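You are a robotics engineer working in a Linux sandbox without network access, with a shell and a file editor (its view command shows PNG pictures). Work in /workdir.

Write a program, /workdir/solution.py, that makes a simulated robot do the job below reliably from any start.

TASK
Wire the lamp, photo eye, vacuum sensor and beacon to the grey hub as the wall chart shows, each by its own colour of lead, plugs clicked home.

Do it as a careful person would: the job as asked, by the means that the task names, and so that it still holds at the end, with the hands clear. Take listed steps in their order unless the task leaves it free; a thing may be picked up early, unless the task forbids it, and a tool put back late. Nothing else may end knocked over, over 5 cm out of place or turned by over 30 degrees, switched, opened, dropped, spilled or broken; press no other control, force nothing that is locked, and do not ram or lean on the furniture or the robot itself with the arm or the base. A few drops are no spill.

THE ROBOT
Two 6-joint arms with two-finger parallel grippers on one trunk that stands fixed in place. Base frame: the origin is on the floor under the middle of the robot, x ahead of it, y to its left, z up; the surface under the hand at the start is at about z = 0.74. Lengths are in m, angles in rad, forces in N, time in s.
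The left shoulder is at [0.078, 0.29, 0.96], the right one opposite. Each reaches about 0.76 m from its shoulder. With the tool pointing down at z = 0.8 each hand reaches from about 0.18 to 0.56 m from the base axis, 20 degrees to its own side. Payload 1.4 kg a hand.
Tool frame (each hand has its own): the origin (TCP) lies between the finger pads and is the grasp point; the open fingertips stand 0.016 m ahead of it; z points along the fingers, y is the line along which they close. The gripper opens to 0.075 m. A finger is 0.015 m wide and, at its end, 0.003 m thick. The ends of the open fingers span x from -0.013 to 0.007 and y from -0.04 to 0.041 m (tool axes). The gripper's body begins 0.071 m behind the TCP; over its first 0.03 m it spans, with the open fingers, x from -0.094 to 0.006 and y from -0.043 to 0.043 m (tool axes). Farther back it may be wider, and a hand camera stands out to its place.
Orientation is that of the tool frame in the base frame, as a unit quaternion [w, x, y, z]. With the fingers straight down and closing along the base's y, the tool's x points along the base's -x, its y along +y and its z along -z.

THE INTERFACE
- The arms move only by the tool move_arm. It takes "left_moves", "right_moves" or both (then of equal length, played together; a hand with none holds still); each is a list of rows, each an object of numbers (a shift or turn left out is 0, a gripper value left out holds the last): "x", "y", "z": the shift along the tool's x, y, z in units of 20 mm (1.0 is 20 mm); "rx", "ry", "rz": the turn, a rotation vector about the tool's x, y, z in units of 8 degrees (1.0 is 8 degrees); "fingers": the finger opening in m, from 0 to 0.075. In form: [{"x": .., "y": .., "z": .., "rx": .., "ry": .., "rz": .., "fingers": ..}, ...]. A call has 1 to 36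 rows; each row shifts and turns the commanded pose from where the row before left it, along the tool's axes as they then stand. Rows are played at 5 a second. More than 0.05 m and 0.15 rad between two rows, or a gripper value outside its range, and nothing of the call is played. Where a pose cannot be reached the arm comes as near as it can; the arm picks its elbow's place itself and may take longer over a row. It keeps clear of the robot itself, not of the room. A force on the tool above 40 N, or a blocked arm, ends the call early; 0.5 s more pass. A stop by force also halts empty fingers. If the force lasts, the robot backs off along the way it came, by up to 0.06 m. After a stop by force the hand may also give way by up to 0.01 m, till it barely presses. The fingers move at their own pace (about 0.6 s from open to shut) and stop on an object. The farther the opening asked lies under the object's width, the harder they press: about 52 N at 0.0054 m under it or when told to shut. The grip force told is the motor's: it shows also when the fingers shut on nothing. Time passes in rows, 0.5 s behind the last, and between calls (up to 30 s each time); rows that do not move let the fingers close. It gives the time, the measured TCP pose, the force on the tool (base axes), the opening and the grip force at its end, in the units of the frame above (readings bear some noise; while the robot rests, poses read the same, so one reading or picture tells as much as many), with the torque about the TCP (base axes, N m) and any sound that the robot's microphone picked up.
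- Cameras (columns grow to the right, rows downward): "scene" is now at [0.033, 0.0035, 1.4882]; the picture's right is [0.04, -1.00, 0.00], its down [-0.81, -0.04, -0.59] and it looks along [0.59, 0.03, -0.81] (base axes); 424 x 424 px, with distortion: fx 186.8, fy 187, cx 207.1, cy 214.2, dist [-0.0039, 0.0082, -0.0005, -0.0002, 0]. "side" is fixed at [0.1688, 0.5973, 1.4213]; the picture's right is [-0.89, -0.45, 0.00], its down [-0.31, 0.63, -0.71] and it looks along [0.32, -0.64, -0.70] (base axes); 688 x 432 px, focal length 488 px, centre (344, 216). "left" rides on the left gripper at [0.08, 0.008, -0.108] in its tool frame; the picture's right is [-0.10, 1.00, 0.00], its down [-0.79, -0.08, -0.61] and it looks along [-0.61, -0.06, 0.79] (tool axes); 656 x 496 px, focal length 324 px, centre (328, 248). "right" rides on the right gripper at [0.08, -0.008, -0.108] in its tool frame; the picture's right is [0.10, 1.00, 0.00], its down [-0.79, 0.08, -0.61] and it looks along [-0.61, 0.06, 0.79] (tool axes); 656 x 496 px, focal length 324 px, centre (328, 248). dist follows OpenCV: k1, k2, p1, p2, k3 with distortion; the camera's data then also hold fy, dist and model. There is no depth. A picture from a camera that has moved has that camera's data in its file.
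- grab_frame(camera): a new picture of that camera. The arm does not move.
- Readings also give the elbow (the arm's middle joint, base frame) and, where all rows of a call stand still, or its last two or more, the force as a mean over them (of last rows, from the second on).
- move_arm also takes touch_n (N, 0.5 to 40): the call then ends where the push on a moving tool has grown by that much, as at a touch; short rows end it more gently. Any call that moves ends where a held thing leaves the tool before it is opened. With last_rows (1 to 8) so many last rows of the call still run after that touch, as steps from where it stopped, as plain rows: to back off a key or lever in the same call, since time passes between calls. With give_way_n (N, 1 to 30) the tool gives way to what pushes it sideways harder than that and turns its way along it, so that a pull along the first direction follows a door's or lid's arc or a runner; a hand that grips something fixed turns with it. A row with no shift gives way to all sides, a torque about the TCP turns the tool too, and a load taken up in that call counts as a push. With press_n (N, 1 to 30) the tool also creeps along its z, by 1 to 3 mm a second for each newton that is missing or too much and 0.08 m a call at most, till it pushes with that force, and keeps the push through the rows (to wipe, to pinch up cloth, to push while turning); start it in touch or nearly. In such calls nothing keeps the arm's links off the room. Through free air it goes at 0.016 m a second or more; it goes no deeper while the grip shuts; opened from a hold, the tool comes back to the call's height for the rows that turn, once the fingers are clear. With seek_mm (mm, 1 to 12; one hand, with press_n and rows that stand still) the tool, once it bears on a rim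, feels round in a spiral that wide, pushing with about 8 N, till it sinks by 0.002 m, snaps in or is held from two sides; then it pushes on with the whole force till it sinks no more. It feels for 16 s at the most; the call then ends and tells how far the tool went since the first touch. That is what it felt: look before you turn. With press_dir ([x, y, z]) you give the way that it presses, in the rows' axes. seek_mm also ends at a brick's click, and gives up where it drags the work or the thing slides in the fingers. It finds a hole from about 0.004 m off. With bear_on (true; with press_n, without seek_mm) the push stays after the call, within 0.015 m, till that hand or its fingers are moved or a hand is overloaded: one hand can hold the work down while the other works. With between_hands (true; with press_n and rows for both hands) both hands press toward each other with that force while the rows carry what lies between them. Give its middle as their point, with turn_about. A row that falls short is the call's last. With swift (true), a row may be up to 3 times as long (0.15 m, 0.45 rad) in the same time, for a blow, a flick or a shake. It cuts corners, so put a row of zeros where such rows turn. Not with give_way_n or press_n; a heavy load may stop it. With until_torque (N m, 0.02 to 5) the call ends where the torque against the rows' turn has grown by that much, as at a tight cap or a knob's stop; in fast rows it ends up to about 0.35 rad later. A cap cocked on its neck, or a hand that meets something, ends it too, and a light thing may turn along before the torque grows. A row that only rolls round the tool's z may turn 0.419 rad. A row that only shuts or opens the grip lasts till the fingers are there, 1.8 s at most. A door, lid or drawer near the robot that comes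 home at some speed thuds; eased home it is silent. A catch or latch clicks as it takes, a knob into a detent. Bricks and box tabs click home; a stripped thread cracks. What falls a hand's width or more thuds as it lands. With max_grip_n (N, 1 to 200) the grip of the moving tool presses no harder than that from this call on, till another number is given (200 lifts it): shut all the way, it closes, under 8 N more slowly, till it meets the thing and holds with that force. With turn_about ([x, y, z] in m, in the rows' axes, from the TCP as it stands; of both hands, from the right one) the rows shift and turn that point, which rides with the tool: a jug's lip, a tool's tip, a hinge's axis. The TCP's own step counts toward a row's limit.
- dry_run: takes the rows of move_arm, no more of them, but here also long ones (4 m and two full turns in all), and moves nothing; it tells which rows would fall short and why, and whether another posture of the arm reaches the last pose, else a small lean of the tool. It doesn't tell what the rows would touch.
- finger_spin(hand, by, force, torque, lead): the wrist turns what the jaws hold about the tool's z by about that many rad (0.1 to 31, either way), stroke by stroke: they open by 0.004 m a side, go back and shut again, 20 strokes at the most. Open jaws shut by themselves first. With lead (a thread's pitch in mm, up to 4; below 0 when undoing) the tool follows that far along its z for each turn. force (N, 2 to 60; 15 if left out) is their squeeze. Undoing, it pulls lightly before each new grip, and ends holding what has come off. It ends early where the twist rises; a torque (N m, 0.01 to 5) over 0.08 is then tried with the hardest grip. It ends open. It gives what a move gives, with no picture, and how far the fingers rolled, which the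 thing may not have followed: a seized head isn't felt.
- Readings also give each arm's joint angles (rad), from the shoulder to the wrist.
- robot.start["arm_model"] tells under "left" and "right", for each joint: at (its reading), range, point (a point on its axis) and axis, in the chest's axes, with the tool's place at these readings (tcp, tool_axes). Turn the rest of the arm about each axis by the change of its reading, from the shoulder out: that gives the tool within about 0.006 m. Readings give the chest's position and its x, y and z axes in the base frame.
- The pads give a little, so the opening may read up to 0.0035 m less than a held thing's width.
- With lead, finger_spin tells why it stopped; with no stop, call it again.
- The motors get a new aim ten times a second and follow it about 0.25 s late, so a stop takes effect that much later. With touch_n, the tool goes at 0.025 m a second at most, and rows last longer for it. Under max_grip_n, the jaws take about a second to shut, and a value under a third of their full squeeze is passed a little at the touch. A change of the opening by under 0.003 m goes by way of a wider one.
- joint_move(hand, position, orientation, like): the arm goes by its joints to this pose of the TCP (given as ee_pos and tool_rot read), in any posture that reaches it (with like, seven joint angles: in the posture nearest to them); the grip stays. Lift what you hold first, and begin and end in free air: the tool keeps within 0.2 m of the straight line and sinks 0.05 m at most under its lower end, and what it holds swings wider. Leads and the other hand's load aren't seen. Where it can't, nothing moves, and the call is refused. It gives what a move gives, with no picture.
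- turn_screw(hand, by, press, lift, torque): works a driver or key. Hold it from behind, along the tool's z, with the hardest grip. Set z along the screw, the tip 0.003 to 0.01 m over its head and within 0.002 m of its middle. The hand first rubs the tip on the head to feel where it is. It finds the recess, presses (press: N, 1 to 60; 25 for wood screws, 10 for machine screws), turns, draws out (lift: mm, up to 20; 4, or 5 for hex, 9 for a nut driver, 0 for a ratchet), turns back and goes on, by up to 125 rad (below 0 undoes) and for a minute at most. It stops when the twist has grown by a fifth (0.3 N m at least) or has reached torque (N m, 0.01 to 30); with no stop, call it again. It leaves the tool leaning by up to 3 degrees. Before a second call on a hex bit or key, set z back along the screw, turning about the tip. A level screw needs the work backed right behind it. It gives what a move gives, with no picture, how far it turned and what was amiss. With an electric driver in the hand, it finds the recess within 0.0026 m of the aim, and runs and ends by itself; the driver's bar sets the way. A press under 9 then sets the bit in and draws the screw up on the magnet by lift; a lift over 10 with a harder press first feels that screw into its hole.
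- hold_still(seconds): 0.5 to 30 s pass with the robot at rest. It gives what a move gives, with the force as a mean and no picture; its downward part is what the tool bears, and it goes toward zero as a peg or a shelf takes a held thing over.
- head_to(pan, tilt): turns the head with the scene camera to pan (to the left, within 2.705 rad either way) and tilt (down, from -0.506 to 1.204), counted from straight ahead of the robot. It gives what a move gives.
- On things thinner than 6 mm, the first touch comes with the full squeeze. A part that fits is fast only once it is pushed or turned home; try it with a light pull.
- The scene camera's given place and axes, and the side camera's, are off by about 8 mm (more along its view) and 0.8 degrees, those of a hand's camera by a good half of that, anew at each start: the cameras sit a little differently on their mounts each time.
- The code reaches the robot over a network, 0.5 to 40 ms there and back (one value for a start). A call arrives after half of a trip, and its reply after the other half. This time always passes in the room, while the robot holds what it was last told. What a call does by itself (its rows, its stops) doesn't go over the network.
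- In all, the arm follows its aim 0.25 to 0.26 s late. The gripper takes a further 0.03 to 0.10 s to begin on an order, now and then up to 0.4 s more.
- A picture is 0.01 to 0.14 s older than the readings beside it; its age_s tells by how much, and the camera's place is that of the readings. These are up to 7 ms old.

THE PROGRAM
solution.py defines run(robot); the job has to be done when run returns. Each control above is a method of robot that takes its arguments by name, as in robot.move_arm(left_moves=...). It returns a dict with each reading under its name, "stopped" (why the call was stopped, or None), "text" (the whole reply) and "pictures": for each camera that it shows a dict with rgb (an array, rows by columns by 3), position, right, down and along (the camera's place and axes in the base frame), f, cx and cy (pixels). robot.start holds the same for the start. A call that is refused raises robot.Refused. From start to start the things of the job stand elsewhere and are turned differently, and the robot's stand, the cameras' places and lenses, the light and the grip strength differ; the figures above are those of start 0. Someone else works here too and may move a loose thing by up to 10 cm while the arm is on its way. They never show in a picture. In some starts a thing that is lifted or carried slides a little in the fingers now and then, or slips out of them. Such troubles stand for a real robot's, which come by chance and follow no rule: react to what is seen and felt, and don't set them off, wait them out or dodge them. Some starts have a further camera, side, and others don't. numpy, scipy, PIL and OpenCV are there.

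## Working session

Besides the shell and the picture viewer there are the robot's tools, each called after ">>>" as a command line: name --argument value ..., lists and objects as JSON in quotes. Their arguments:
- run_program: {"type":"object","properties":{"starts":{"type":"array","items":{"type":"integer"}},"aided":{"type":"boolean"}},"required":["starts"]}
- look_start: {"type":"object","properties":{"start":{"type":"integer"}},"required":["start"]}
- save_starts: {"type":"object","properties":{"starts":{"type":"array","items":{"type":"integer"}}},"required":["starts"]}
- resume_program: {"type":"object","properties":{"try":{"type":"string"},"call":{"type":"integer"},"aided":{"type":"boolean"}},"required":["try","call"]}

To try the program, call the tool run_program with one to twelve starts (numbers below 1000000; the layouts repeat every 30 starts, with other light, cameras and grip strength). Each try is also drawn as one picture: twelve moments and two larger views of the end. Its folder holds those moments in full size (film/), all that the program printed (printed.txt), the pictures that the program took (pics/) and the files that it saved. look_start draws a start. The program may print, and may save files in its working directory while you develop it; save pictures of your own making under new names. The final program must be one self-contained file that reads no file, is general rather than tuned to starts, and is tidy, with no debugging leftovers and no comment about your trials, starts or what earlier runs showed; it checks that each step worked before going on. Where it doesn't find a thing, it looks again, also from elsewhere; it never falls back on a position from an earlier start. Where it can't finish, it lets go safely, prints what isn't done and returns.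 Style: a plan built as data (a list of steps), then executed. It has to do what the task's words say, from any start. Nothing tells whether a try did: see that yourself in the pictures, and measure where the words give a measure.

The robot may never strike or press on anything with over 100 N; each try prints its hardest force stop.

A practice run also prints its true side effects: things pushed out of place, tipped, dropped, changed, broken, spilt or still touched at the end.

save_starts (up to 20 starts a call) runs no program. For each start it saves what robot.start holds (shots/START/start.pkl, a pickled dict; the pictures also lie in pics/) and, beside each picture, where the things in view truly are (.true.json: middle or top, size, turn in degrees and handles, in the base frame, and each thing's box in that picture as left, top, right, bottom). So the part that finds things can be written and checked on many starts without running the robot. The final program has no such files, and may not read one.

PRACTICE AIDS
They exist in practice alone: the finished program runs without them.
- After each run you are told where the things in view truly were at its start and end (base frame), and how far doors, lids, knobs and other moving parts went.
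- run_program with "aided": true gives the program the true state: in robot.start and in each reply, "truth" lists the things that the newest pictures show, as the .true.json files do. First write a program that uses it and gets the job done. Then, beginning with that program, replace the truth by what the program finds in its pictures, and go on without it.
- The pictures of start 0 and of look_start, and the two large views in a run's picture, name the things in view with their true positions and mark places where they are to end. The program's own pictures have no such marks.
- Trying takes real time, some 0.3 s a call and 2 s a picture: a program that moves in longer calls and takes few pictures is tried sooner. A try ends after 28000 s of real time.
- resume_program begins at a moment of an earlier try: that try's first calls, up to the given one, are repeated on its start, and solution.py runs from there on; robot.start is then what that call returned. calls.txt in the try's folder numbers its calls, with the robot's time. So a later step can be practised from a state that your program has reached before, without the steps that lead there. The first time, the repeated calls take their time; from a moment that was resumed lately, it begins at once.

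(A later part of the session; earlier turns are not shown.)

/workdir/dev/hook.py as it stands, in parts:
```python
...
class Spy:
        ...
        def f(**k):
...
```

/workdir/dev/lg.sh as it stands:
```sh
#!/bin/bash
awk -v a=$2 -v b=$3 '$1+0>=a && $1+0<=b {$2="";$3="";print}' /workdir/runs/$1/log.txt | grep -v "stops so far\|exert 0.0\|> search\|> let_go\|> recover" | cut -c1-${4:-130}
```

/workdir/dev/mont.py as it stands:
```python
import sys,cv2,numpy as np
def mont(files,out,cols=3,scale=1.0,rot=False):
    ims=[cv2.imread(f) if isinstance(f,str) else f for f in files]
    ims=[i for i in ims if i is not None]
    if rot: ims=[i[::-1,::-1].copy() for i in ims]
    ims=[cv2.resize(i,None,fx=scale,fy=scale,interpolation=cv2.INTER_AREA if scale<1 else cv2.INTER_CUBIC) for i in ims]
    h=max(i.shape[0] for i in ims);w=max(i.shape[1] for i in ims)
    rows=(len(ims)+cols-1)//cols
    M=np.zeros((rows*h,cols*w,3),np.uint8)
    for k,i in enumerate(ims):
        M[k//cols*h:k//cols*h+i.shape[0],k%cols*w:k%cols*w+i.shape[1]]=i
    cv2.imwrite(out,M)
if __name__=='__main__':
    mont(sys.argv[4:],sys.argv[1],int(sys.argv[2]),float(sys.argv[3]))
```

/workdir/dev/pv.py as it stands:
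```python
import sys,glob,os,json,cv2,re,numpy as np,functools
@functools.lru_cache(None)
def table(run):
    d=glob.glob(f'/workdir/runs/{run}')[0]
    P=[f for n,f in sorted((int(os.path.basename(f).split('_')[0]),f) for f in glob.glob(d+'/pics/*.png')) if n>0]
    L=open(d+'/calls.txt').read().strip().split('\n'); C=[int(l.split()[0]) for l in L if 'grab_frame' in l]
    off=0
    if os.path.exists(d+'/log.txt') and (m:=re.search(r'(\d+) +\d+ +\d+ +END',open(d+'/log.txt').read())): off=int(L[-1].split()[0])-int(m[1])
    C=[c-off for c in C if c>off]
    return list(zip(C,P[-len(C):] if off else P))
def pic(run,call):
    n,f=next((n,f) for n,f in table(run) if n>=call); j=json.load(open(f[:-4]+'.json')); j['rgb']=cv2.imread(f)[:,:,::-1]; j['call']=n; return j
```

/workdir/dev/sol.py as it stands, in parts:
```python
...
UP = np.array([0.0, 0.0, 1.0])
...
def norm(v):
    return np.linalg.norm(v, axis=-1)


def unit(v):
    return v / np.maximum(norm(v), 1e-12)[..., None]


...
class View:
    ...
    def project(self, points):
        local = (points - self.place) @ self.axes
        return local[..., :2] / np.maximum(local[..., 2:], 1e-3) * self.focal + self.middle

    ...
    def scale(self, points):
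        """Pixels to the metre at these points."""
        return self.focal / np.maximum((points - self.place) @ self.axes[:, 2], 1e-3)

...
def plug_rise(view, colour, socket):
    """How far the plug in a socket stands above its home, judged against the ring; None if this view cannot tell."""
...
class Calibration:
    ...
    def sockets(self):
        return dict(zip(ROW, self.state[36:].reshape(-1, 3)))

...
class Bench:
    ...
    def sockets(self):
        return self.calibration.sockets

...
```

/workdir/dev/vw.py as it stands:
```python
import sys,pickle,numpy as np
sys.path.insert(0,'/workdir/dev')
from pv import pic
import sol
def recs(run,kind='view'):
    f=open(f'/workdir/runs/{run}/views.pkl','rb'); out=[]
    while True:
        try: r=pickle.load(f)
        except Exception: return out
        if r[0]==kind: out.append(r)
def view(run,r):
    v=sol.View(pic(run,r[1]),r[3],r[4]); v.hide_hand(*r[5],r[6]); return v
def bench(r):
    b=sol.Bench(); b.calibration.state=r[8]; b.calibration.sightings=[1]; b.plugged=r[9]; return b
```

View /tmp/m.png

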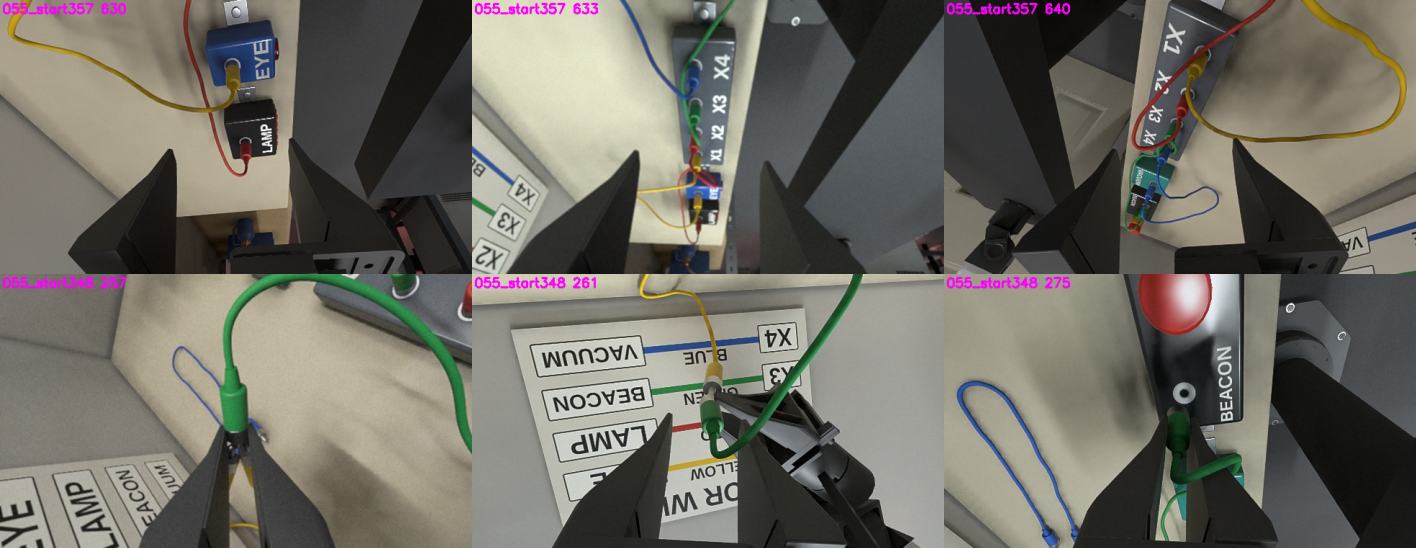

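```bash
cd /workdir/dev; cat > hi4.py <<'E'
from vw import *
from sol import *
from mont import mont
ims=[]
for run,name in zip(sys.argv[1::2],sys.argv[2::2]):
    R=recs(run); b=bench(R[-1]); s=b.sockets[name]; out=[]; crops=[]
    for r in R:
        if name not in r[9]: continue
        if norm(r[3]-s)>0.33: continue
        v=view(run,r); x=plug_rise(v,r[9][name],s)
        if x is not None:
            out.append('%d:%.1f(%.0f)'%(r[1],1000*x,100*norm(v.place-s)))
            if norm(v.place-s)<0.2:
                c=v.project(s+0.015*UP); u=unit(v.project(s+0.02*UP)-c); k=3600/v.scale(s)
                M=cv2.getRotationMatrix2D(tuple(map(float,c)),float(np.degrees(np.arctan2(u[0],-u[1]))),float(k)); M[:,2]+=np.array([60,80])-c
                im=cv2.warpAffine(pic(run,r[1])['rgb'][:,:,::-1],M,(120,170),flags=cv2.INTER_CUBIC); cv2.putText(im,'%d %.1f'%(r[1],1000*x),(2,12),0,.45,(255,0,255)); crops.append(im)
    print(run,name,*out)
    ims+=[crops[int(k)] for k in np.linspace(0,len(crops)-1,10)]
mont(ims,'/tmp/m.png',10,1.1)
E
python3 hi4.py 055_start357 X2 055_start331 X3 051_start312 X3 055_start359 X3 055_start337 X2; ../dev/lg.sh 055_start348 236 256 | grep -v anchor
```

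```text
055_start357 X2 367:0.3(28) 370:0.2(16) 378:0.7(20) 421:-0.9(27) 495:-0.5(32) 518:0.8(31) 574:2.0(14) 583:2.6(17) 640:0.3(29)
055_start331 X3 291:-1.1(18) 297:-1.4(22) 408:-0.8(28) 424:-0.9(32) 472:-1.0(13) 480:-0.6(16) 490:-1.2(27) 502:-0.9(31) 557:0.7(29)
051_start312 X3 315:-1.1(16) 393:-1.3(31) 433:-0.5(30) 504:-0.5(27) 568:-0.6(31) 593:-1.3(14) 602:-1.2(17) 635:3.7(20)
055_start359 X3 244:0.1(32) 256:-0.3(32) 339:-1.2(26) 343:-1.2(17) 392:-0.2(28) 394:-0.5(26) 410:-0.0(29) 467:-0.5(22) 531:-0.3(28)
055_start337 X2 174:-0.6(26) 323:-0.3(12) 332:-0.6(15) 460:-0.3(30) 585:2.0(30)
238   seen
240   seen yygbb [ 0.383 -0.008 0.747] yaw -83 oh 0.0
240   grasp left cost 2.7 s 17.5 open 27 a -90 roll 8 [ 0.383 -0.008 0.747] oh 0.0
243   fit share 1.00 moved [ 0.2 -0.4 -1.8]
253   grip left w 13.2 F [ 1. -1.4 2. ] at [ 0.386 -0.026 0.759] z [ 0.15 0.02 -0.99]
255   fit share 0.83 moved [ 0.6 -1.4 -1.8]
255   fit share 0.91 moved [0.2 0.2 0.5] SLID
255   held left a -87.1 s 17.3 off -3.8 w 13.2
255   > pass_over left [0.318 0.823 1.234 0.885 0.708 0.912] -0.002 0.000 [-0.125 0.967 0.224]
```

View /tmp/m.png

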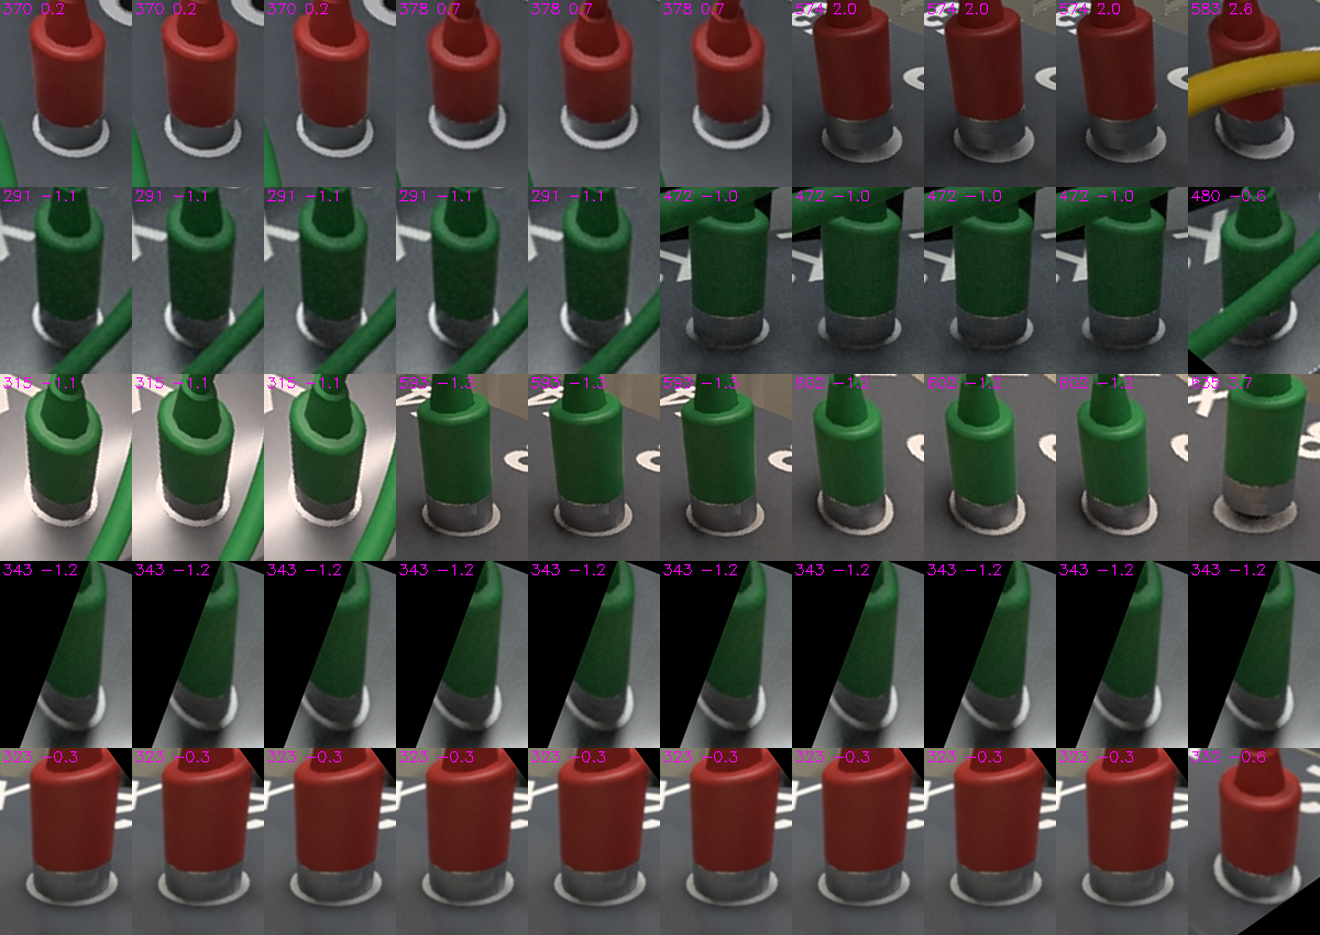

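```bash
cd /workdir; wc -l src/*.py; cat src/f_job.py
```

```text
   199 src/a_core.py
   380 src/b_vision.py
   245 src/c_world.py
   324 src/d_arm.py
   266 src/e_job.py
   643 src/f_job.py
  2057 total


# ---------------------------------------------------------------- the job

PORTS, DEVICES = ("X1", "X2", "X3", "X4"), ("lamp", "eye", "vacuum", "beacon")
SURVEY_VIEWS = 10
MOST_STEPS, MOST_SETBACKS, MOST_GRASPS, MOST_STROKES, MOST_TIDYINGS, MOST_SECONDS = 45, 8, 10, 6, 6, 4000
SHIFTING_COST, DRAGGING_COST = 4.3, 8.8
LOOSE_RISE = 0.0017


class Wiring:
    def __init__(self, robot):
        self.bench = Bench()
        self.arms = [Arm(robot, hand, self.bench) for hand in SIDE]
        self.arms[0].other, self.arms[1].other = self.arms[::-1]
        self.last_known = {}
        self.tried = []

    @property
    def holder(self):
        return next((arm for arm in self.arms if arm.held), None)

    def arm(self, hand):
        return self.arms[list(SIDE).index(hand)]

    def missing(self):
        return [(colour, name) for colour, ends in self.bench.chart.items() for name in ends if name not in self.bench.plugged]

    # ---- getting to know the bench

    def find_row(self):
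        for x, arm in itertools.product((0.33, 0.26, 0.4, 0.3, 0.36), self.arms):
            if arm.sighting_count() == 0:
                known = bool(self.bench.calibration.sightings)
                with suppress(Setback):
                    arm.look_at(self.bench.hub * [known, 1, 1] + [x - 0.33 * known, -0.07 * SIDE[arm.hand], 0], 0.29, -UP)
        if not all(arm.sighting_count() for arm in self.arms):
            raise Setback("the row of sockets is not found")

    def calibrate(self, hand):
        """Find the camera's mount over the bare table, then the arm's errors from unlike views of the row."""
        arm = self.arm(hand)
        arm.other.park()
        best = 0
        for across in (0.22, 0.1, 0.3):
            above = np.array([min(self.bench.hub[0] + 0.1, 0.47), self.bench.hub[1] - across * SIDE[hand], 0.88])
            with suppress(Setback):
                arm.travel(arm.joints_for(above, FINGERS_DOWN))
            shots = []
            for width in (0.012, 0.04, OPEN):
                arm.grip(width)
                shots.append((arm.picture(), arm.width))
            mount, share = fit_mount(hand, shots)
            if share > best:
                best, self.bench.calibration.mounts[hand] = share, mount
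            if best > 0.6:
                break
        target = self.bench.hub + [0.02, -0.04 * SIDE[hand], 0]
        visited = [arm.joints]
        while arm.sighting_count() < SURVEY_VIEWS:
            if len(visited) > 3 * SURVEY_VIEWS:
                raise Setback(f"the {hand} camera does not make out the sockets")
            q = arm.viewpoints(target, [0.22, 0.29], [0.15, 0.45, 0.8])
            novelty = norm(q[:, None] - np.array(visited)).min(1)
            visited.append(q[np.argmax(novelty - 0.45 * norm(q - arm.joints))])
            with suppress(Setback):
                arm.travel(visited[-1])
                self.bench.note(arm.look(learn=True))

    def read_chart(self):
        middle = np.array([self.bench.hub[0] + WALL_BEHIND, self.bench.hub[1], 0.93])
        labels = {colour: [] for colour in COLOURS}
        for rises, arm, k in itertools.product(((0.05, -0.07), (0, -0.11), (0.1, -0.04)), self.arms, (0, 1)):
            with suppress(Setback):
                arm.other.park()
                q = arm.viewpoints(middle + rises[k] * UP, [0.32, 0.38], [0.9, 1.1, 1.3])
                R = forward(arm.hand, q)[1]
                arm.travel(q[np.argmin(arm.effort(q) - 2 * (R @ CLEAR_SIGHT)[:, 0] + 2 * abs(R[:, 2, 1]))], OPEN)
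                view = arm.look()
                for colour in COLOURS:
                    labels[colour] += chart_labels(view, middle, colour)
            if all(labels.values()):
                ports, devices = (read_words([[pair[end] for pair in pairs] for pairs in labels.values()], words)
                                  for end, words in enumerate((PORTS, DEVICES)))
                if ports and devices:
                    self.bench.chart = dict(zip(COLOURS, zip(ports, devices)))
                    return
        raise Setback("the wall chart cannot be read")

    def look_down_on(self, place, distance=0.26, sight=-UP):
        """A view of a place by the hand that gets the better one."""
        def cost(arm):
            with suppress(Setback):
                return arm.best_viewpoint(place, distance, sight)[0]
            return np.inf

        for arm in sorted(self.arms, key=cost):
            with suppress(Setback):
                return arm.look_at(place, distance, sight)
        raise Setback("neither camera can get a view")

    def note_empty(self, view):
        """Take note of the sockets that were filled and show their hole again."""
        spots = ring_spots(view)
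        for name, colour in list(self.bench.plugged.items()):
            socket = self.bench.sockets[name]
            if (norm(view.on_level(spots, socket[2]) - socket) < 0.008).any():
                self.bench.note_unplugged(name)
                self.last_known[colour] = socket

    def inspect(self):
        """Look at the seated plugs from the right and from the left, and tell how far each stands above its home."""
        bench, rises = self.bench, {name: [] for name in ROW}
        for way, names in itertools.product((1, -1), (DEVICES[:2], PORTS, DEVICES[2:])):
            middle = np.mean([bench.sockets[name] for name in names], 0) + SEATED * UP
            if bench.plugged.keys() & names:
                with suppress(Setback):
                    view = self.look_down_on(middle - [0, 0.035 * way, 0], 0.26, np.array([0.2, 0.8 * way, -0.55]))
                    self.note_empty(view)
                    for name, colour in bench.plugged.items():
                        if (rise := plug_rise(view, colour, bench.sockets[name])) is not None:
                            rises[name].append(rise)
        return {name: np.median(rises[name] or LOOSE_RISE) for name in bench.plugged}

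    # ---- picking a plug up

    def search(self, colour):
        """Look for loose plugs of a colour that lie flat: where they last were, then all over the table."""
        hub = self.bench.hub * [1, 1, 0] + TABLE * UP
        places = [self.last_known[colour] * [1, 1, 0] + TABLE * UP] if colour in self.last_known else []
        places += [plug.centre for plug in self.bench.lying if plug.colour == colour]
        scan = [hub + [x, y, 0] for x in (0.03, 0.2) for y in (0, 0.17, -0.17, 0.34, -0.34)]
        scan = [place for place in scan if all(norm(place - self.bench.sockets[name]) < LOOP_LENGTH
                                               for name, lead in self.bench.plugged.items() if lead == colour)]
        places += sorted(scan, key=lambda place: norm(place - (places or [hub])[0]))
        suspects = 0
        while places:
            with suppress(Setback):
                view = self.look_down_on(places.pop(0))
                if plugs := [plug for plug in self.bench.note(view) if plug.colour == colour]:
                    return plugs
                if suspects < 3 and len(thick := self.bench.plug_places(view, colour)) > 2:
                    self.last_known[colour] = thick[norm(thick - np.median(thick, 0)).argmin()]
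                    places.insert(0, self.last_known[colour] + [0.05 * suspects, 0, 0])
                    suspects += 1
        return []

    def doubt(self, grasp):
        """A cost for grasps like those that were tried before."""
        return sum(1 + (old.arm is grasp.arm) + (old.along == grasp.along) for old in self.tried
                   if norm(old.plug.centre - grasp.plug.centre) < 0.012)

    def pick(self, colour, sockets):
        plugs, options = self.search(colour), []
        for arm, passing in passing_costs(self.arms, sockets).items():
            for plug, (opening, tight) in itertools.product(plugs, ((PICK_OPENING, 0), (0.021, 0.5))):
                # The other plug is dragged along with this one, and must not end up against the row.
                tight += sum(35 * np.clip(self.bench.hub[0] + 0.1 - other.centre[0], 0, 0.06) for other in plugs
                             if other.centre[0] < plug.centre[0])
                tight += OVERHANG_COST * self.bench.overhang(plug.centre + 0.01 * plug.axis) * (len(self.tried) < 3)
                ways = [(along, with_turning(passing, arm, plug), extra) for along, extra in ((FRONT_GRIP, 0), (0.0145, 0.6))]
                for along, angles, extra in ways + [(along, SHIFTING_ANGLES, SHIFTING_COST) for along in (0.003, -0.006)]:
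                    grasp = table_grasp(arm, plug, along, angles, opening)
                    grasp.cost += extra + tight + 10 * clutter(self.bench, plug, along, opening) + self.doubt(grasp)
                    options.append(grasp)
        grasp = min(options, key=lambda option: option.cost, default=None)
        if grasp:
            self.last_known[colour] = grasp.plug.centre
        if not grasp or grasp.cost > DRAGGING_COST:
            return self.drag(colour)
        self.tried.append(grasp)
        arm, (p, R) = grasp.arm, grasp.pose()

        def look_again(view, place_spread):
            plug, share = track_plug(view, grasp.plug, 0.012, 0.2, place_spread, LYING_SPREADS[1])
            if share < 0.45:
                raise Setback(f"the {colour} plug is no longer where it was")
            grasp.plug = plug
            if not arm.fits(*grasp.pose()):
                raise Setback(f"the {arm.hand} arm has no room at the {colour} plug")
            return grasp.pose()

        spread = LYING_SPREADS[0]
        if grasp.angle > 0 or abs(grasp.roll) > 0.2:
            p, R = look_again(arm.look_at(grasp.plug.centre, 0.22, -UP, R), spread)
            spread = [0.001, 0.001, 0.004]
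        self.hover(grasp)
        p, R = look_again(arm.look(), spread)
        self.descend(grasp)
        if not arm.take(grasp.plug):
            raise Setback(f"the fingers did not close on the {colour} plug alone")
        self.bench.lying = [plug for plug in self.bench.lying if norm(plug.centre - grasp.plug.centre) > 0.01]
        arm.slide(lifted(p, R), R, 0.015, rest=1)
        return arm.check_held(arm.look())

    @staticmethod
    def hover(grasp):
        arm, (p, R) = grasp.arm, grasp.pose()
        arm.other.park()
        arm.travel(arm.joints_for(lifted(p, R), R), grasp.opening, rest=0)
        arm.slide(p - 0.025 * R[:, 2], R, 0.02, rest=1)

    @staticmethod
    def descend(grasp):
        arm, (p, R) = grasp.arm, grasp.pose()
        arm.settle(p - 0.02 * R[:, 2], R, 0.002, R[:, 2], 0.007)
        arm.settle(p + 0.0055 * UP, R, 0.0013, UP, 0.002)
        arm.settle(p + 0.0005 * UP, R, 0.001, UP, 0.001, steps=1)
        while arm.pose[0][2] - p[2] > 0.003 and arm.lag < 0.014:
            arm.shift(-0.005 * UP)
        if norm(arm.pose[0] - p) > 0.006 + 0.007 * abs(grasp.roll):
            raise Setback("the fingers have come down on something")

    def drag(self, colour):
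        """Pinch the lead near a loose plug that cannot be picked up as it lies, and draw it into the open."""
        bench = self.bench
        end = self.last_known.get(colour, bench.hub) * [1, 1, 0] + TABLE * UP
        view = self.look_down_on(np.array([np.clip(end[0], bench.hub[0] + 0.04, 0.58), end[1], TABLE]))
        plugs = [plug for plug in bench.note(view) if plug.colour == colour]
        places, directions = find_cable(view, colour)
        pieces = [Plug(colour, places[k], directions[k]) for k in np.flatnonzero(bench.in_the_open(view, places))]
        pieces += [Plug(colour, plug.centre - 0.026 * plug.axis - 0.002 * UP, plug.axis) for plug in plugs]
        options = []
        for piece, arm, (opening, tight) in itertools.product(pieces, self.arms, ((0.022, 0), (PINCH_OPENING, 0.6))):
            grasp = table_grasp(arm, piece, 0, PINCHING_ANGLES, opening)
            grasp.cost += tight + 40 * norm(piece.centre - end) + self.doubt(grasp)
            grasp.cost += OVERHANG_COST * bench.overhang(piece.centre)
            options.append(grasp)
        grasp = min(options, key=lambda option: option.cost, default=None)
        if not grasp or not np.isfinite(grasp.cost):
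            self.tried.clear()
            raise Setback(f"the {colour} lead offers no hold")
        self.tried.append(grasp)
        arm, (p, R) = grasp.arm, grasp.pose()
        goals = np.transpose(grid(bench.hub[0] + np.arange(0.08, 0.2, 0.02), np.arange(-0.3, 0.31, 0.03), [TABLE]))
        costs = arm.effort(arm.joints_for(p + goals - end, R)) + 4 * abs(goals[:, 1]) + 10 * abs(norm(goals - end) - 0.08)
        costs += 100 * np.maximum(0.01 - arm.room(arm.joints_for(p + goals - end, R), PICK_OPENING).min(-1), 0)
        costs += 6 * abs(goals[:, 0] - min(bench.hub[0] + 0.14, 0.5)) + [crowding(bench, goal, colour) for goal in goals]
        way = goals[costs.argmin()] - end
        self.hover(grasp)
        self.descend(grasp)
        arm.grip(0)
        high = p + np.clip(norm(grasp.plug.centre - end), 0.05, 0.1) * UP
        share = arm.draw([(place, R) for place in np.linspace(high, high + way, 5)], 0.013) / 5
        arm.slide(arm.pose[0] * [1, 1, 0] + (p[2] + 0.006) * UP, R)
        self.last_known[colour] = end + share * way
        self.let_go(arm)

    def put_down(self, arm, sockets):
        if grasp := plan_laying(arm, sockets, len(self.tried)):
            p, R = grasp.pose()
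            arm.other.park()
            arm.travel(arm.joints_for(lifted(p, R), R), rest=0)
            ends = p + (arm.held.centre + np.outer([-0.02, PIN_END], arm.held.axis)) @ R.T
            arm.slide(p + max(TABLE + 0.003 - ends[:, 2].min(), 0) * UP, R, rest=1)
        self.let_go(arm)

    def let_go(self, arm):
        if arm.held:
            self.last_known[arm.held.colour] = arm.pose[0]
        arm.held = None
        if arm.width < RELEASE_OPENING - 0.004:
            arm.grip(RELEASE_OPENING)
        p, R = arm.pose
        arm.slide(p - 0.025 * R[:, 2], R)
        arm.slide(lifted(p + 0.03 * UP, R), R, 0.02)

    # ---- passing it to the other hand

    def pass_over(self, giver, posture, along, angle, closing):
        taker, planned = giver.other, giver.held

        def taking_pose(plug):
            R = grasp_axes(plug.axis, unit(closing - plug.axis * (plug.axis @ closing)), angle)
            return plug.centre + along * plug.axis - R @ PAD, R

        taker.park()
        giver.travel(posture)
        giver.check_held(giver.look(learn=True))
        if norm(giver.held.centre - planned.centre) > 0.004 or giver.held.axis @ planned.axis < 0.985:
            raise Setback("the plug has slid in the fingers")
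        p, R = taking_pose(giver.held.moved(*giver.pose))
        above, behind, close, _ = taking_way(p, R)
        taker.travel(taker.joints_for(above, R), TAKE_OPENING, rest=0)
        try:
            taker.slide(behind, R, 0.02)
            best, plug = 0, None
< truncated lines 297-346 >
...rm.hand)[0]))
        aside = unit(R[:, 0] * [1, 1, 0]) * (-0.02 if sight[2] < -0.93 else 0)
        for offset in (aside, 0.018 * R[:, 1], -0.018 * R[:, 1]):
            arm.slide(*over(bench.sockets[name] + offset, 0.02), 0.016, rest=1)
            if (ring := look()) is not None:
                break
        else:
            ring = bench.sockets[name]
        obstructed = False
        for reach, doubt in ((0.009, 0), (0.012, 0.002), (0.012, -0.002)):
            if obstructed:
                self.wipe(arm, *over(ring, 0), np.pi * (doubt < 0))
            arm.settle(*over(ring, 0.009), 0.002, UP, 0.004)
            if (closer := look()) is not None and norm(closer - ring) < 0.004:
                ring = closer
            del bench.heard["snap"]
            hole = ring if obstructed else ring + doubt * R[:, arm.setbacks % 2] * [1, 1, 0]
            arm.settle(*over(hole, 0.0025), 0.0007, UP, 0.0015)
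            arm.settle(*over(hole, -0.004), 0.001, UP, 0.002, steps=2)
            if not self.push_home(arm, ring):
                arm.rub(*over(ring, 0), reach, arm.held.centre + PIN_END * arm.held.axis)
                self.push_home(arm, ring)
            if "snap" in bench.heard:
                bench.plugged[name] = colour = arm.held.colour
                self.tried.clear()
                self.last_known.pop(colour, None)
                if bench.cramped and bench.narrow(name) and abs(angle := turn_wanted(arm, arm.joints, name)) > 0.3:
                    self.twist(arm, angle)
                arm.held = None
                return self.let_go(arm)
            obstructed = arm.pose[0][2] < over(ring, -0.0015)[0][2]
            arm.slide(*over(ring, 0.016))
            arm.anchor()
        arm.setbacks += 2
        raise Setback(f"the plug does not click home in {name}")

    @staticmethod
    def wipe(arm, p, R, bearing):
        """Draw the pin past the hole that it is over at this pose, to push off a lead that keeps the plug from going home."""
        bearings, aside = grid(bearing + np.r_[0, 0.4, -0.4], [0.009, -0.009])
        ways = heading(bearings)
        strokes = p + aside[:, None] * np.cross(UP, ways) + np.linspace(-0.017 * ways, 0.032 * ways, 3)
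        room = np.minimum(arm.room(arm.joints_for(strokes, R), SHUT).min((0, 2)), 0.006)
        if room.max() > 0:
            start, _, end = strokes[:, room.argmax()]
            arm.settle(start + 0.012 * UP, R, 0.003, UP, 0.004, steps=3)
            arm.settle(start - 0.001 * UP, R, 0.0015, UP, 0.001, steps=3)
            arm.shift(end - start, 0.006)
            arm.slide(end + 0.018 * UP, R)
            arm.slide(p + 0.018 * UP, R)

    def push_home(self, arm, ring):
        """Push the plug in harder and harder, and tell whether it clicked."""
        collar = arm.held.centre + SEATED * arm.held.axis
        for push in PUSHES:
            arm.exert(push, collar)
            p, R = arm.pose
            if "snap" in self.bench.heard or (push > PUSHES[0] and (p + R @ collar - ring)[2] > 0.005):
                break
        arm.exert(0, collar)
        return "snap" in self.bench.heard

    @staticmethod
    def twist(arm, angle):
        """Turn a plug in its socket, stroke by stroke."""
        poses, at = plan_stroke(arm, np.sign(angle))
        steps = round(10 * abs(angle))
        for stroke in range(MOST_STROKES):
            if stroke:
                start = max(0, at - min(steps, 8))
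                arm.grip(RELEASE_OPENING)
                arm.sweep(poses[start:at][::-1])
                arm.settle(*poses[start], 0.002, UP, 0.002, steps=3)
                arm.grip(0)
                at = start
            if ahead := poses[at + 1:at + 1 + steps]:
                arm.sweep(ahead)
            at, steps = at + len(ahead), steps - len(ahead)
            if steps < 2 or at < 2:
                break

    def take_seated(self, name):
        """Take hold of the plug in a socket, and tell with which arm."""
        bench = self.bench
        colour, socket = bench.plugged.pop(name), bench.sockets[name]
        held = plug_in_hand(colour, 0, REAR_GRIP)
        (cost, R), arm = min(((seating_pose(arm, held, name), arm) for arm in self.arms), key=lambda option: option[0][0])
        bench.plugged[name] = colour
        if not np.isfinite(cost):
            raise Setback(f"the plug in {name} is out of reach")
        plug = Plug(colour, socket + (SEATED + 0.002) * UP, -UP)
        p = plug.centre - R @ held.centre
        arm.other.park()
        arm.travel(arm.joints_for(p + 0.09 * UP, R), TAKE_OPENING, rest=0)
        arm.slide(p + 0.035 * UP, R, rest=1)
        self.note_empty(view := arm.look(learn=True))
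        if name not in bench.plugged:
            raise Setback(f"the plug has left {name}")
        found, share = track_plug(view, plug, 0.008, 0, [0.0015, 0.0015, 0.003], [0.01] * 3)
        plug = found if share > 0.6 else plug
        p = plug.centre - R @ held.centre
        arm.settle(p + 0.025 * UP, R, 0.002, UP, 0.006)
        arm.settle(p, R, 0.0013, UP, 0.002)
        if not arm.take(plug):
            raise Setback(f"the fingers did not close on the plug in {name} alone")
        return arm

    def press_again(self, name):
        """Push home a plug that may have come loose in its socket."""
        del self.bench.heard["snap"]
        arm = self.take_seated(name)
        if self.push_home(arm, self.bench.sockets[name]):
            self.bench.heard -= Counter(pop=1)
        arm.held = None
        self.let_go(arm)

    def hang_out(self, name):
        """Unplug a lead whose other plug is not to be had, and lay it out afresh."""
        self.tried.clear()
        bench, arm = self.bench, self.take_seated(name)
        p, R = arm.pose
        arm.slide(p + 0.07 * UP, R, 0.008, rest=1)
        if arm.pose[0][2] < p[2] + 0.04:
            raise Setback(f"the plug does not come out of {name}")
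        bench.note_unplugged(name)
        for posture in plan_hanging(arm, bench.sockets[name]):
            arm.travel(posture, rest=6)

    # ---- keeping the leads off the robot

    def loops_on_robot(self):
        """Of each lead that reaches the robot's platform, either socket and a place on its strand just short of that."""
        bench = self.bench
        x, y, z = grid([-0.008, 0.002, 0.028], np.arange(-0.42, 0.42, 0.002), np.arange(-0.05, 0.026, 0.005))
        places, count = PLATFORM_EDGE + np.c_[x, y, z], 0
        misses = {colour: np.zeros(len(places)) for colour in COLOURS}
        for across in np.linspace(*np.clip(bench.hub[1] + np.array([-0.25, 0.25]), -0.28, 0.28), 7):
            view = self.look_down_on(PLATFORM_EDGE + [0.02, across, 0], 0.22)
            pixels = view.project(places)
            past_housings = bench.housing_distance(view.on_level(pixels, TABLE + 0.02), ("lamp", "eye")) > 0.008
            shown = view.shows(places) & (past_housings | (x > 0.01)) & ((view.place[0] > PLATFORM_EDGE[0]) | (z >= 0))
            count += shown
            for colour, miss in misses.items():
                gaps = cv2.distanceTransform(1 - view.mask[colour], cv2.DIST_L2, 5)
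                np.maximum(miss, shown * sample(gaps, pixels) / view.scale(places), out=miss)
        loops = []
        for colour, miss in misses.items():
            detour = sum(norm(places - bench.sockets[end] - PLUG_TOP) for end in self.bench.chart[colour])
            lead = (miss < 0.002) & (count > 1) & (detour < LOOP_LENGTH)
            if len(touching := places[lead & (x < 0.01)]):
                strands = places[lead & (x > 0.01)]
                strands = strands[norm(strands[:, None] - touching).min(1) < 0.05]
                strands = strands if len(strands) else touching
                for name in bench.chart[colour][::-1]:
                    outward = strands[:, 1] * np.sign(bench.span(name)[1])
                    strand = strands[outward < outward.min() + 0.016]
                    loops.append((name, np.array([places[:, 0].max(), *np.median(strand[:, 1:], 0)])))
        return loops

    def wind_away(self, name):
        """Turn a seated plug so that its lead leans toward the wall."""
        arm = self.take_seated(name)
        self.twist(arm, -1.5 * np.sign(self.bench.span(name)[1]))
        arm.held = None
        self.let_go(arm)

    def swing_away(self, name, strand):
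        """Pinch a strand of a tall loop and lead it round its plug."""
        pinch = np.minimum(strand - 0.004 * UP, [np.inf, np.inf, PLATFORM_EDGE[2]])
        socket = min((self.bench.sockets[end] for end in (name, self.bench.partner(name))), key=lambda end: norm(end - pinch))
        cost, arm, poses = min((plan_swinging(arm, pinch, socket) for arm in self.arms), key=lambda plan: plan[0])
        if not np.isfinite(cost):
            raise Setback(f"the lead in {name} is out of reach")
        p, R = poses[0]
        arm.other.park()
        arm.travel(arm.joints_for(p + 0.07 * UP, R), 0.05, rest=0)
        arm.slide(p + 0.02 * UP, R)
        arm.settle(p, R, 0.003, UP, 0.003, steps=3)
        arm.grip(0)
        if arm.draw(poses, 0.01) == len(poses):
            p, R = poses[-1]
            outward = unit((p - socket) * [1, 1, 0])
            arm.grip(0.008)
            arm.draw([(p + s * outward - min(s, p[2] - socket[2] - 0.04) * UP, R) for s in np.arange(0.008, 0.13, 0.008)], 0.008)
        arm.grip(0.05)
        p, R = arm.pose
        arm.slide(p + 0.07 * UP, R)

    def tidy(self):
        """Turn away the loops of lead that have come to rest on the robot."""
        if not self.bench.cramped:
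            return
        for count in range(MOST_TIDYINGS + 1):
            with suppress(Setback):
                if not (loops := self.loops_on_robot()):
                    return
                name, strand = loops[count % len(loops)]
                remedy = (self.swing_away, name, strand) if self.bench.narrow(name) and count % 3 < 2 else (self.wind_away, name)
                if count < MOST_TIDYINGS:
                    self.attempt(*remedy)
        print("not done: a lead may still touch the robot")

    # ---- one lead after the other

    def advance(self, colour, sockets):
        """Do the next thing that brings a plug of this colour nearer to one of the sockets."""
        arm = self.holder
        if arm is None:
            stuck = len(sockets) == 1 and (self.arms[0].setbacks == 4 or len(self.tried) > MOST_GRASPS)
            return self.hang_out(self.bench.partner(*sockets)) if stuck else self.pick(colour, sockets)
        if arm.width < 0.001:
            return self.let_go(arm)
        if arm.width > GRIP_RANGE[0] and arm.setbacks < 3:
            if held_along(arm.held) < 0.008 and arm.held.axis[2] > 0.5:
                options = {name: seating_pose(arm, arm.held, name) for name in sockets}
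                name = min(options, key=lambda n: options[n][0] + sockets[n])
                if np.isfinite(options[name][0]):
                    return self.seat(arm, name, options[name][1])
            if passing := plan_passing(arm, sockets):
                return self.pass_over(arm, *passing)
        return self.put_down(arm, sockets) if arm.setbacks < 6 else self.let_go(arm)

    def recover(self):
        """Bring hands that a setback has left among the things up into the clear."""
        for arm in self.arms:
            arm.setbacks += 1
            p, R = arm.pose
            with suppress(Setback):
                if arm.held and self.bench.plugged_distance(p + R @ arm.held.centre) < 0:
                    arm.held = None
                if arm.held and p[2] < OVER_LEADS - 0.01:
                    arm.slide(p + (OVER_LEADS - p[2]) * UP, R)
                elif not arm.held and (p[2] < TRAVEL_FLOOR + 0.025 or arm.width < GRIP_RANGE[1]):
                    self.let_go(arm)

    def attempt(self, action, *arguments):
        try:
            action(*arguments)
            for arm in self.arms:
                arm.setbacks = 0
        except Setback as setback:
            print(f"setback: {setback}")
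            self.recover()

    def reluctance(self, colour, port, device):
        """The cost of beginning with either socket. If cramped, the first is the one on the side of the lead's bend."""
        bench = self.bench
        if not bench.cramped:
            return {port: 0, device: 0.8}
        bend = -sum(plug.axis[1] for plug in [plug for plug in bench.lying if plug.colour == colour] or self.search(colour))
        return dict(zip(sorted((port, device), key=lambda name: -bend * bench.sockets[name][1]), (0, 5)))

    def connect(self, colour, port, device):
        reluctance = self.reluctance(colour, port, device)
        for _ in range(MOST_STEPS):
            sockets = {name: extra for name, extra in reluctance.items() if name not in self.bench.plugged}
            if not sockets or self.arms[0].setbacks > MOST_SETBACKS or self.arms[0].reply["time"] > MOST_SECONDS:
                break
            self.attempt(self.advance, colour, sockets)
        if self.holder:
            self.attempt(self.put_down, self.holder, {port: 0})
        if self.holder:
            self.attempt(self.let_go, self.holder)
        for arm in self.arms:
            arm.setbacks = 0

    def secure(self, always):
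        """Check the seated plugs, if one was heard to pop or in any case. A loose one may still stand in its socket."""
        heard = self.bench.heard
        rises = self.inspect() if always or "pop" in heard else {}
        for name in sorted(rises, key=rises.get, reverse=True):
            if name in self.bench.plugged and (rises[name] > LOOSE_RISE or "pop" in heard):
                self.attempt(self.press_again, name)
        del heard["pop"]

    def plan_wiring(self):
        """The steps that are still to do. Tall loops come last, as they hang over the table; else the nearest lead is first."""
        def rank(colour):
            places = [plug.centre[0] for plug in self.bench.lying if plug.colour == colour]
            return self.bench.narrow(self.bench.chart[colour][0]), min(places, default=np.inf)

        colours = sorted(dict(self.missing()), key=rank)
        steps = [step for colour in colours for step in (("connect", colour, *self.bench.chart[colour]), ("secure", False))]
        return steps and steps + [("tidy",), ("secure", True)]

    def stand_clear(self):
        for arm in self.arms + self.arms[:1]:
            with suppress(Setback):
                arm.park(0.1)

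    def execute(self, plan):
        for name, *arguments in plan:
            getattr(self, name)(*arguments)


def run(robot):
    job = Wiring(robot)
    try:
        job.execute([("find_row",), ("calibrate", "right"), ("calibrate", "left"), ("read_chart",)])
        for _ in range(3):
            job.execute(job.plan_wiring())
    except Setback as setback:
        print(f"not finished: {setback}")
    job.stand_clear()
    for colour, name in job.missing():
        print(f"not done: the {colour} lead is not plugged into {name}")
```

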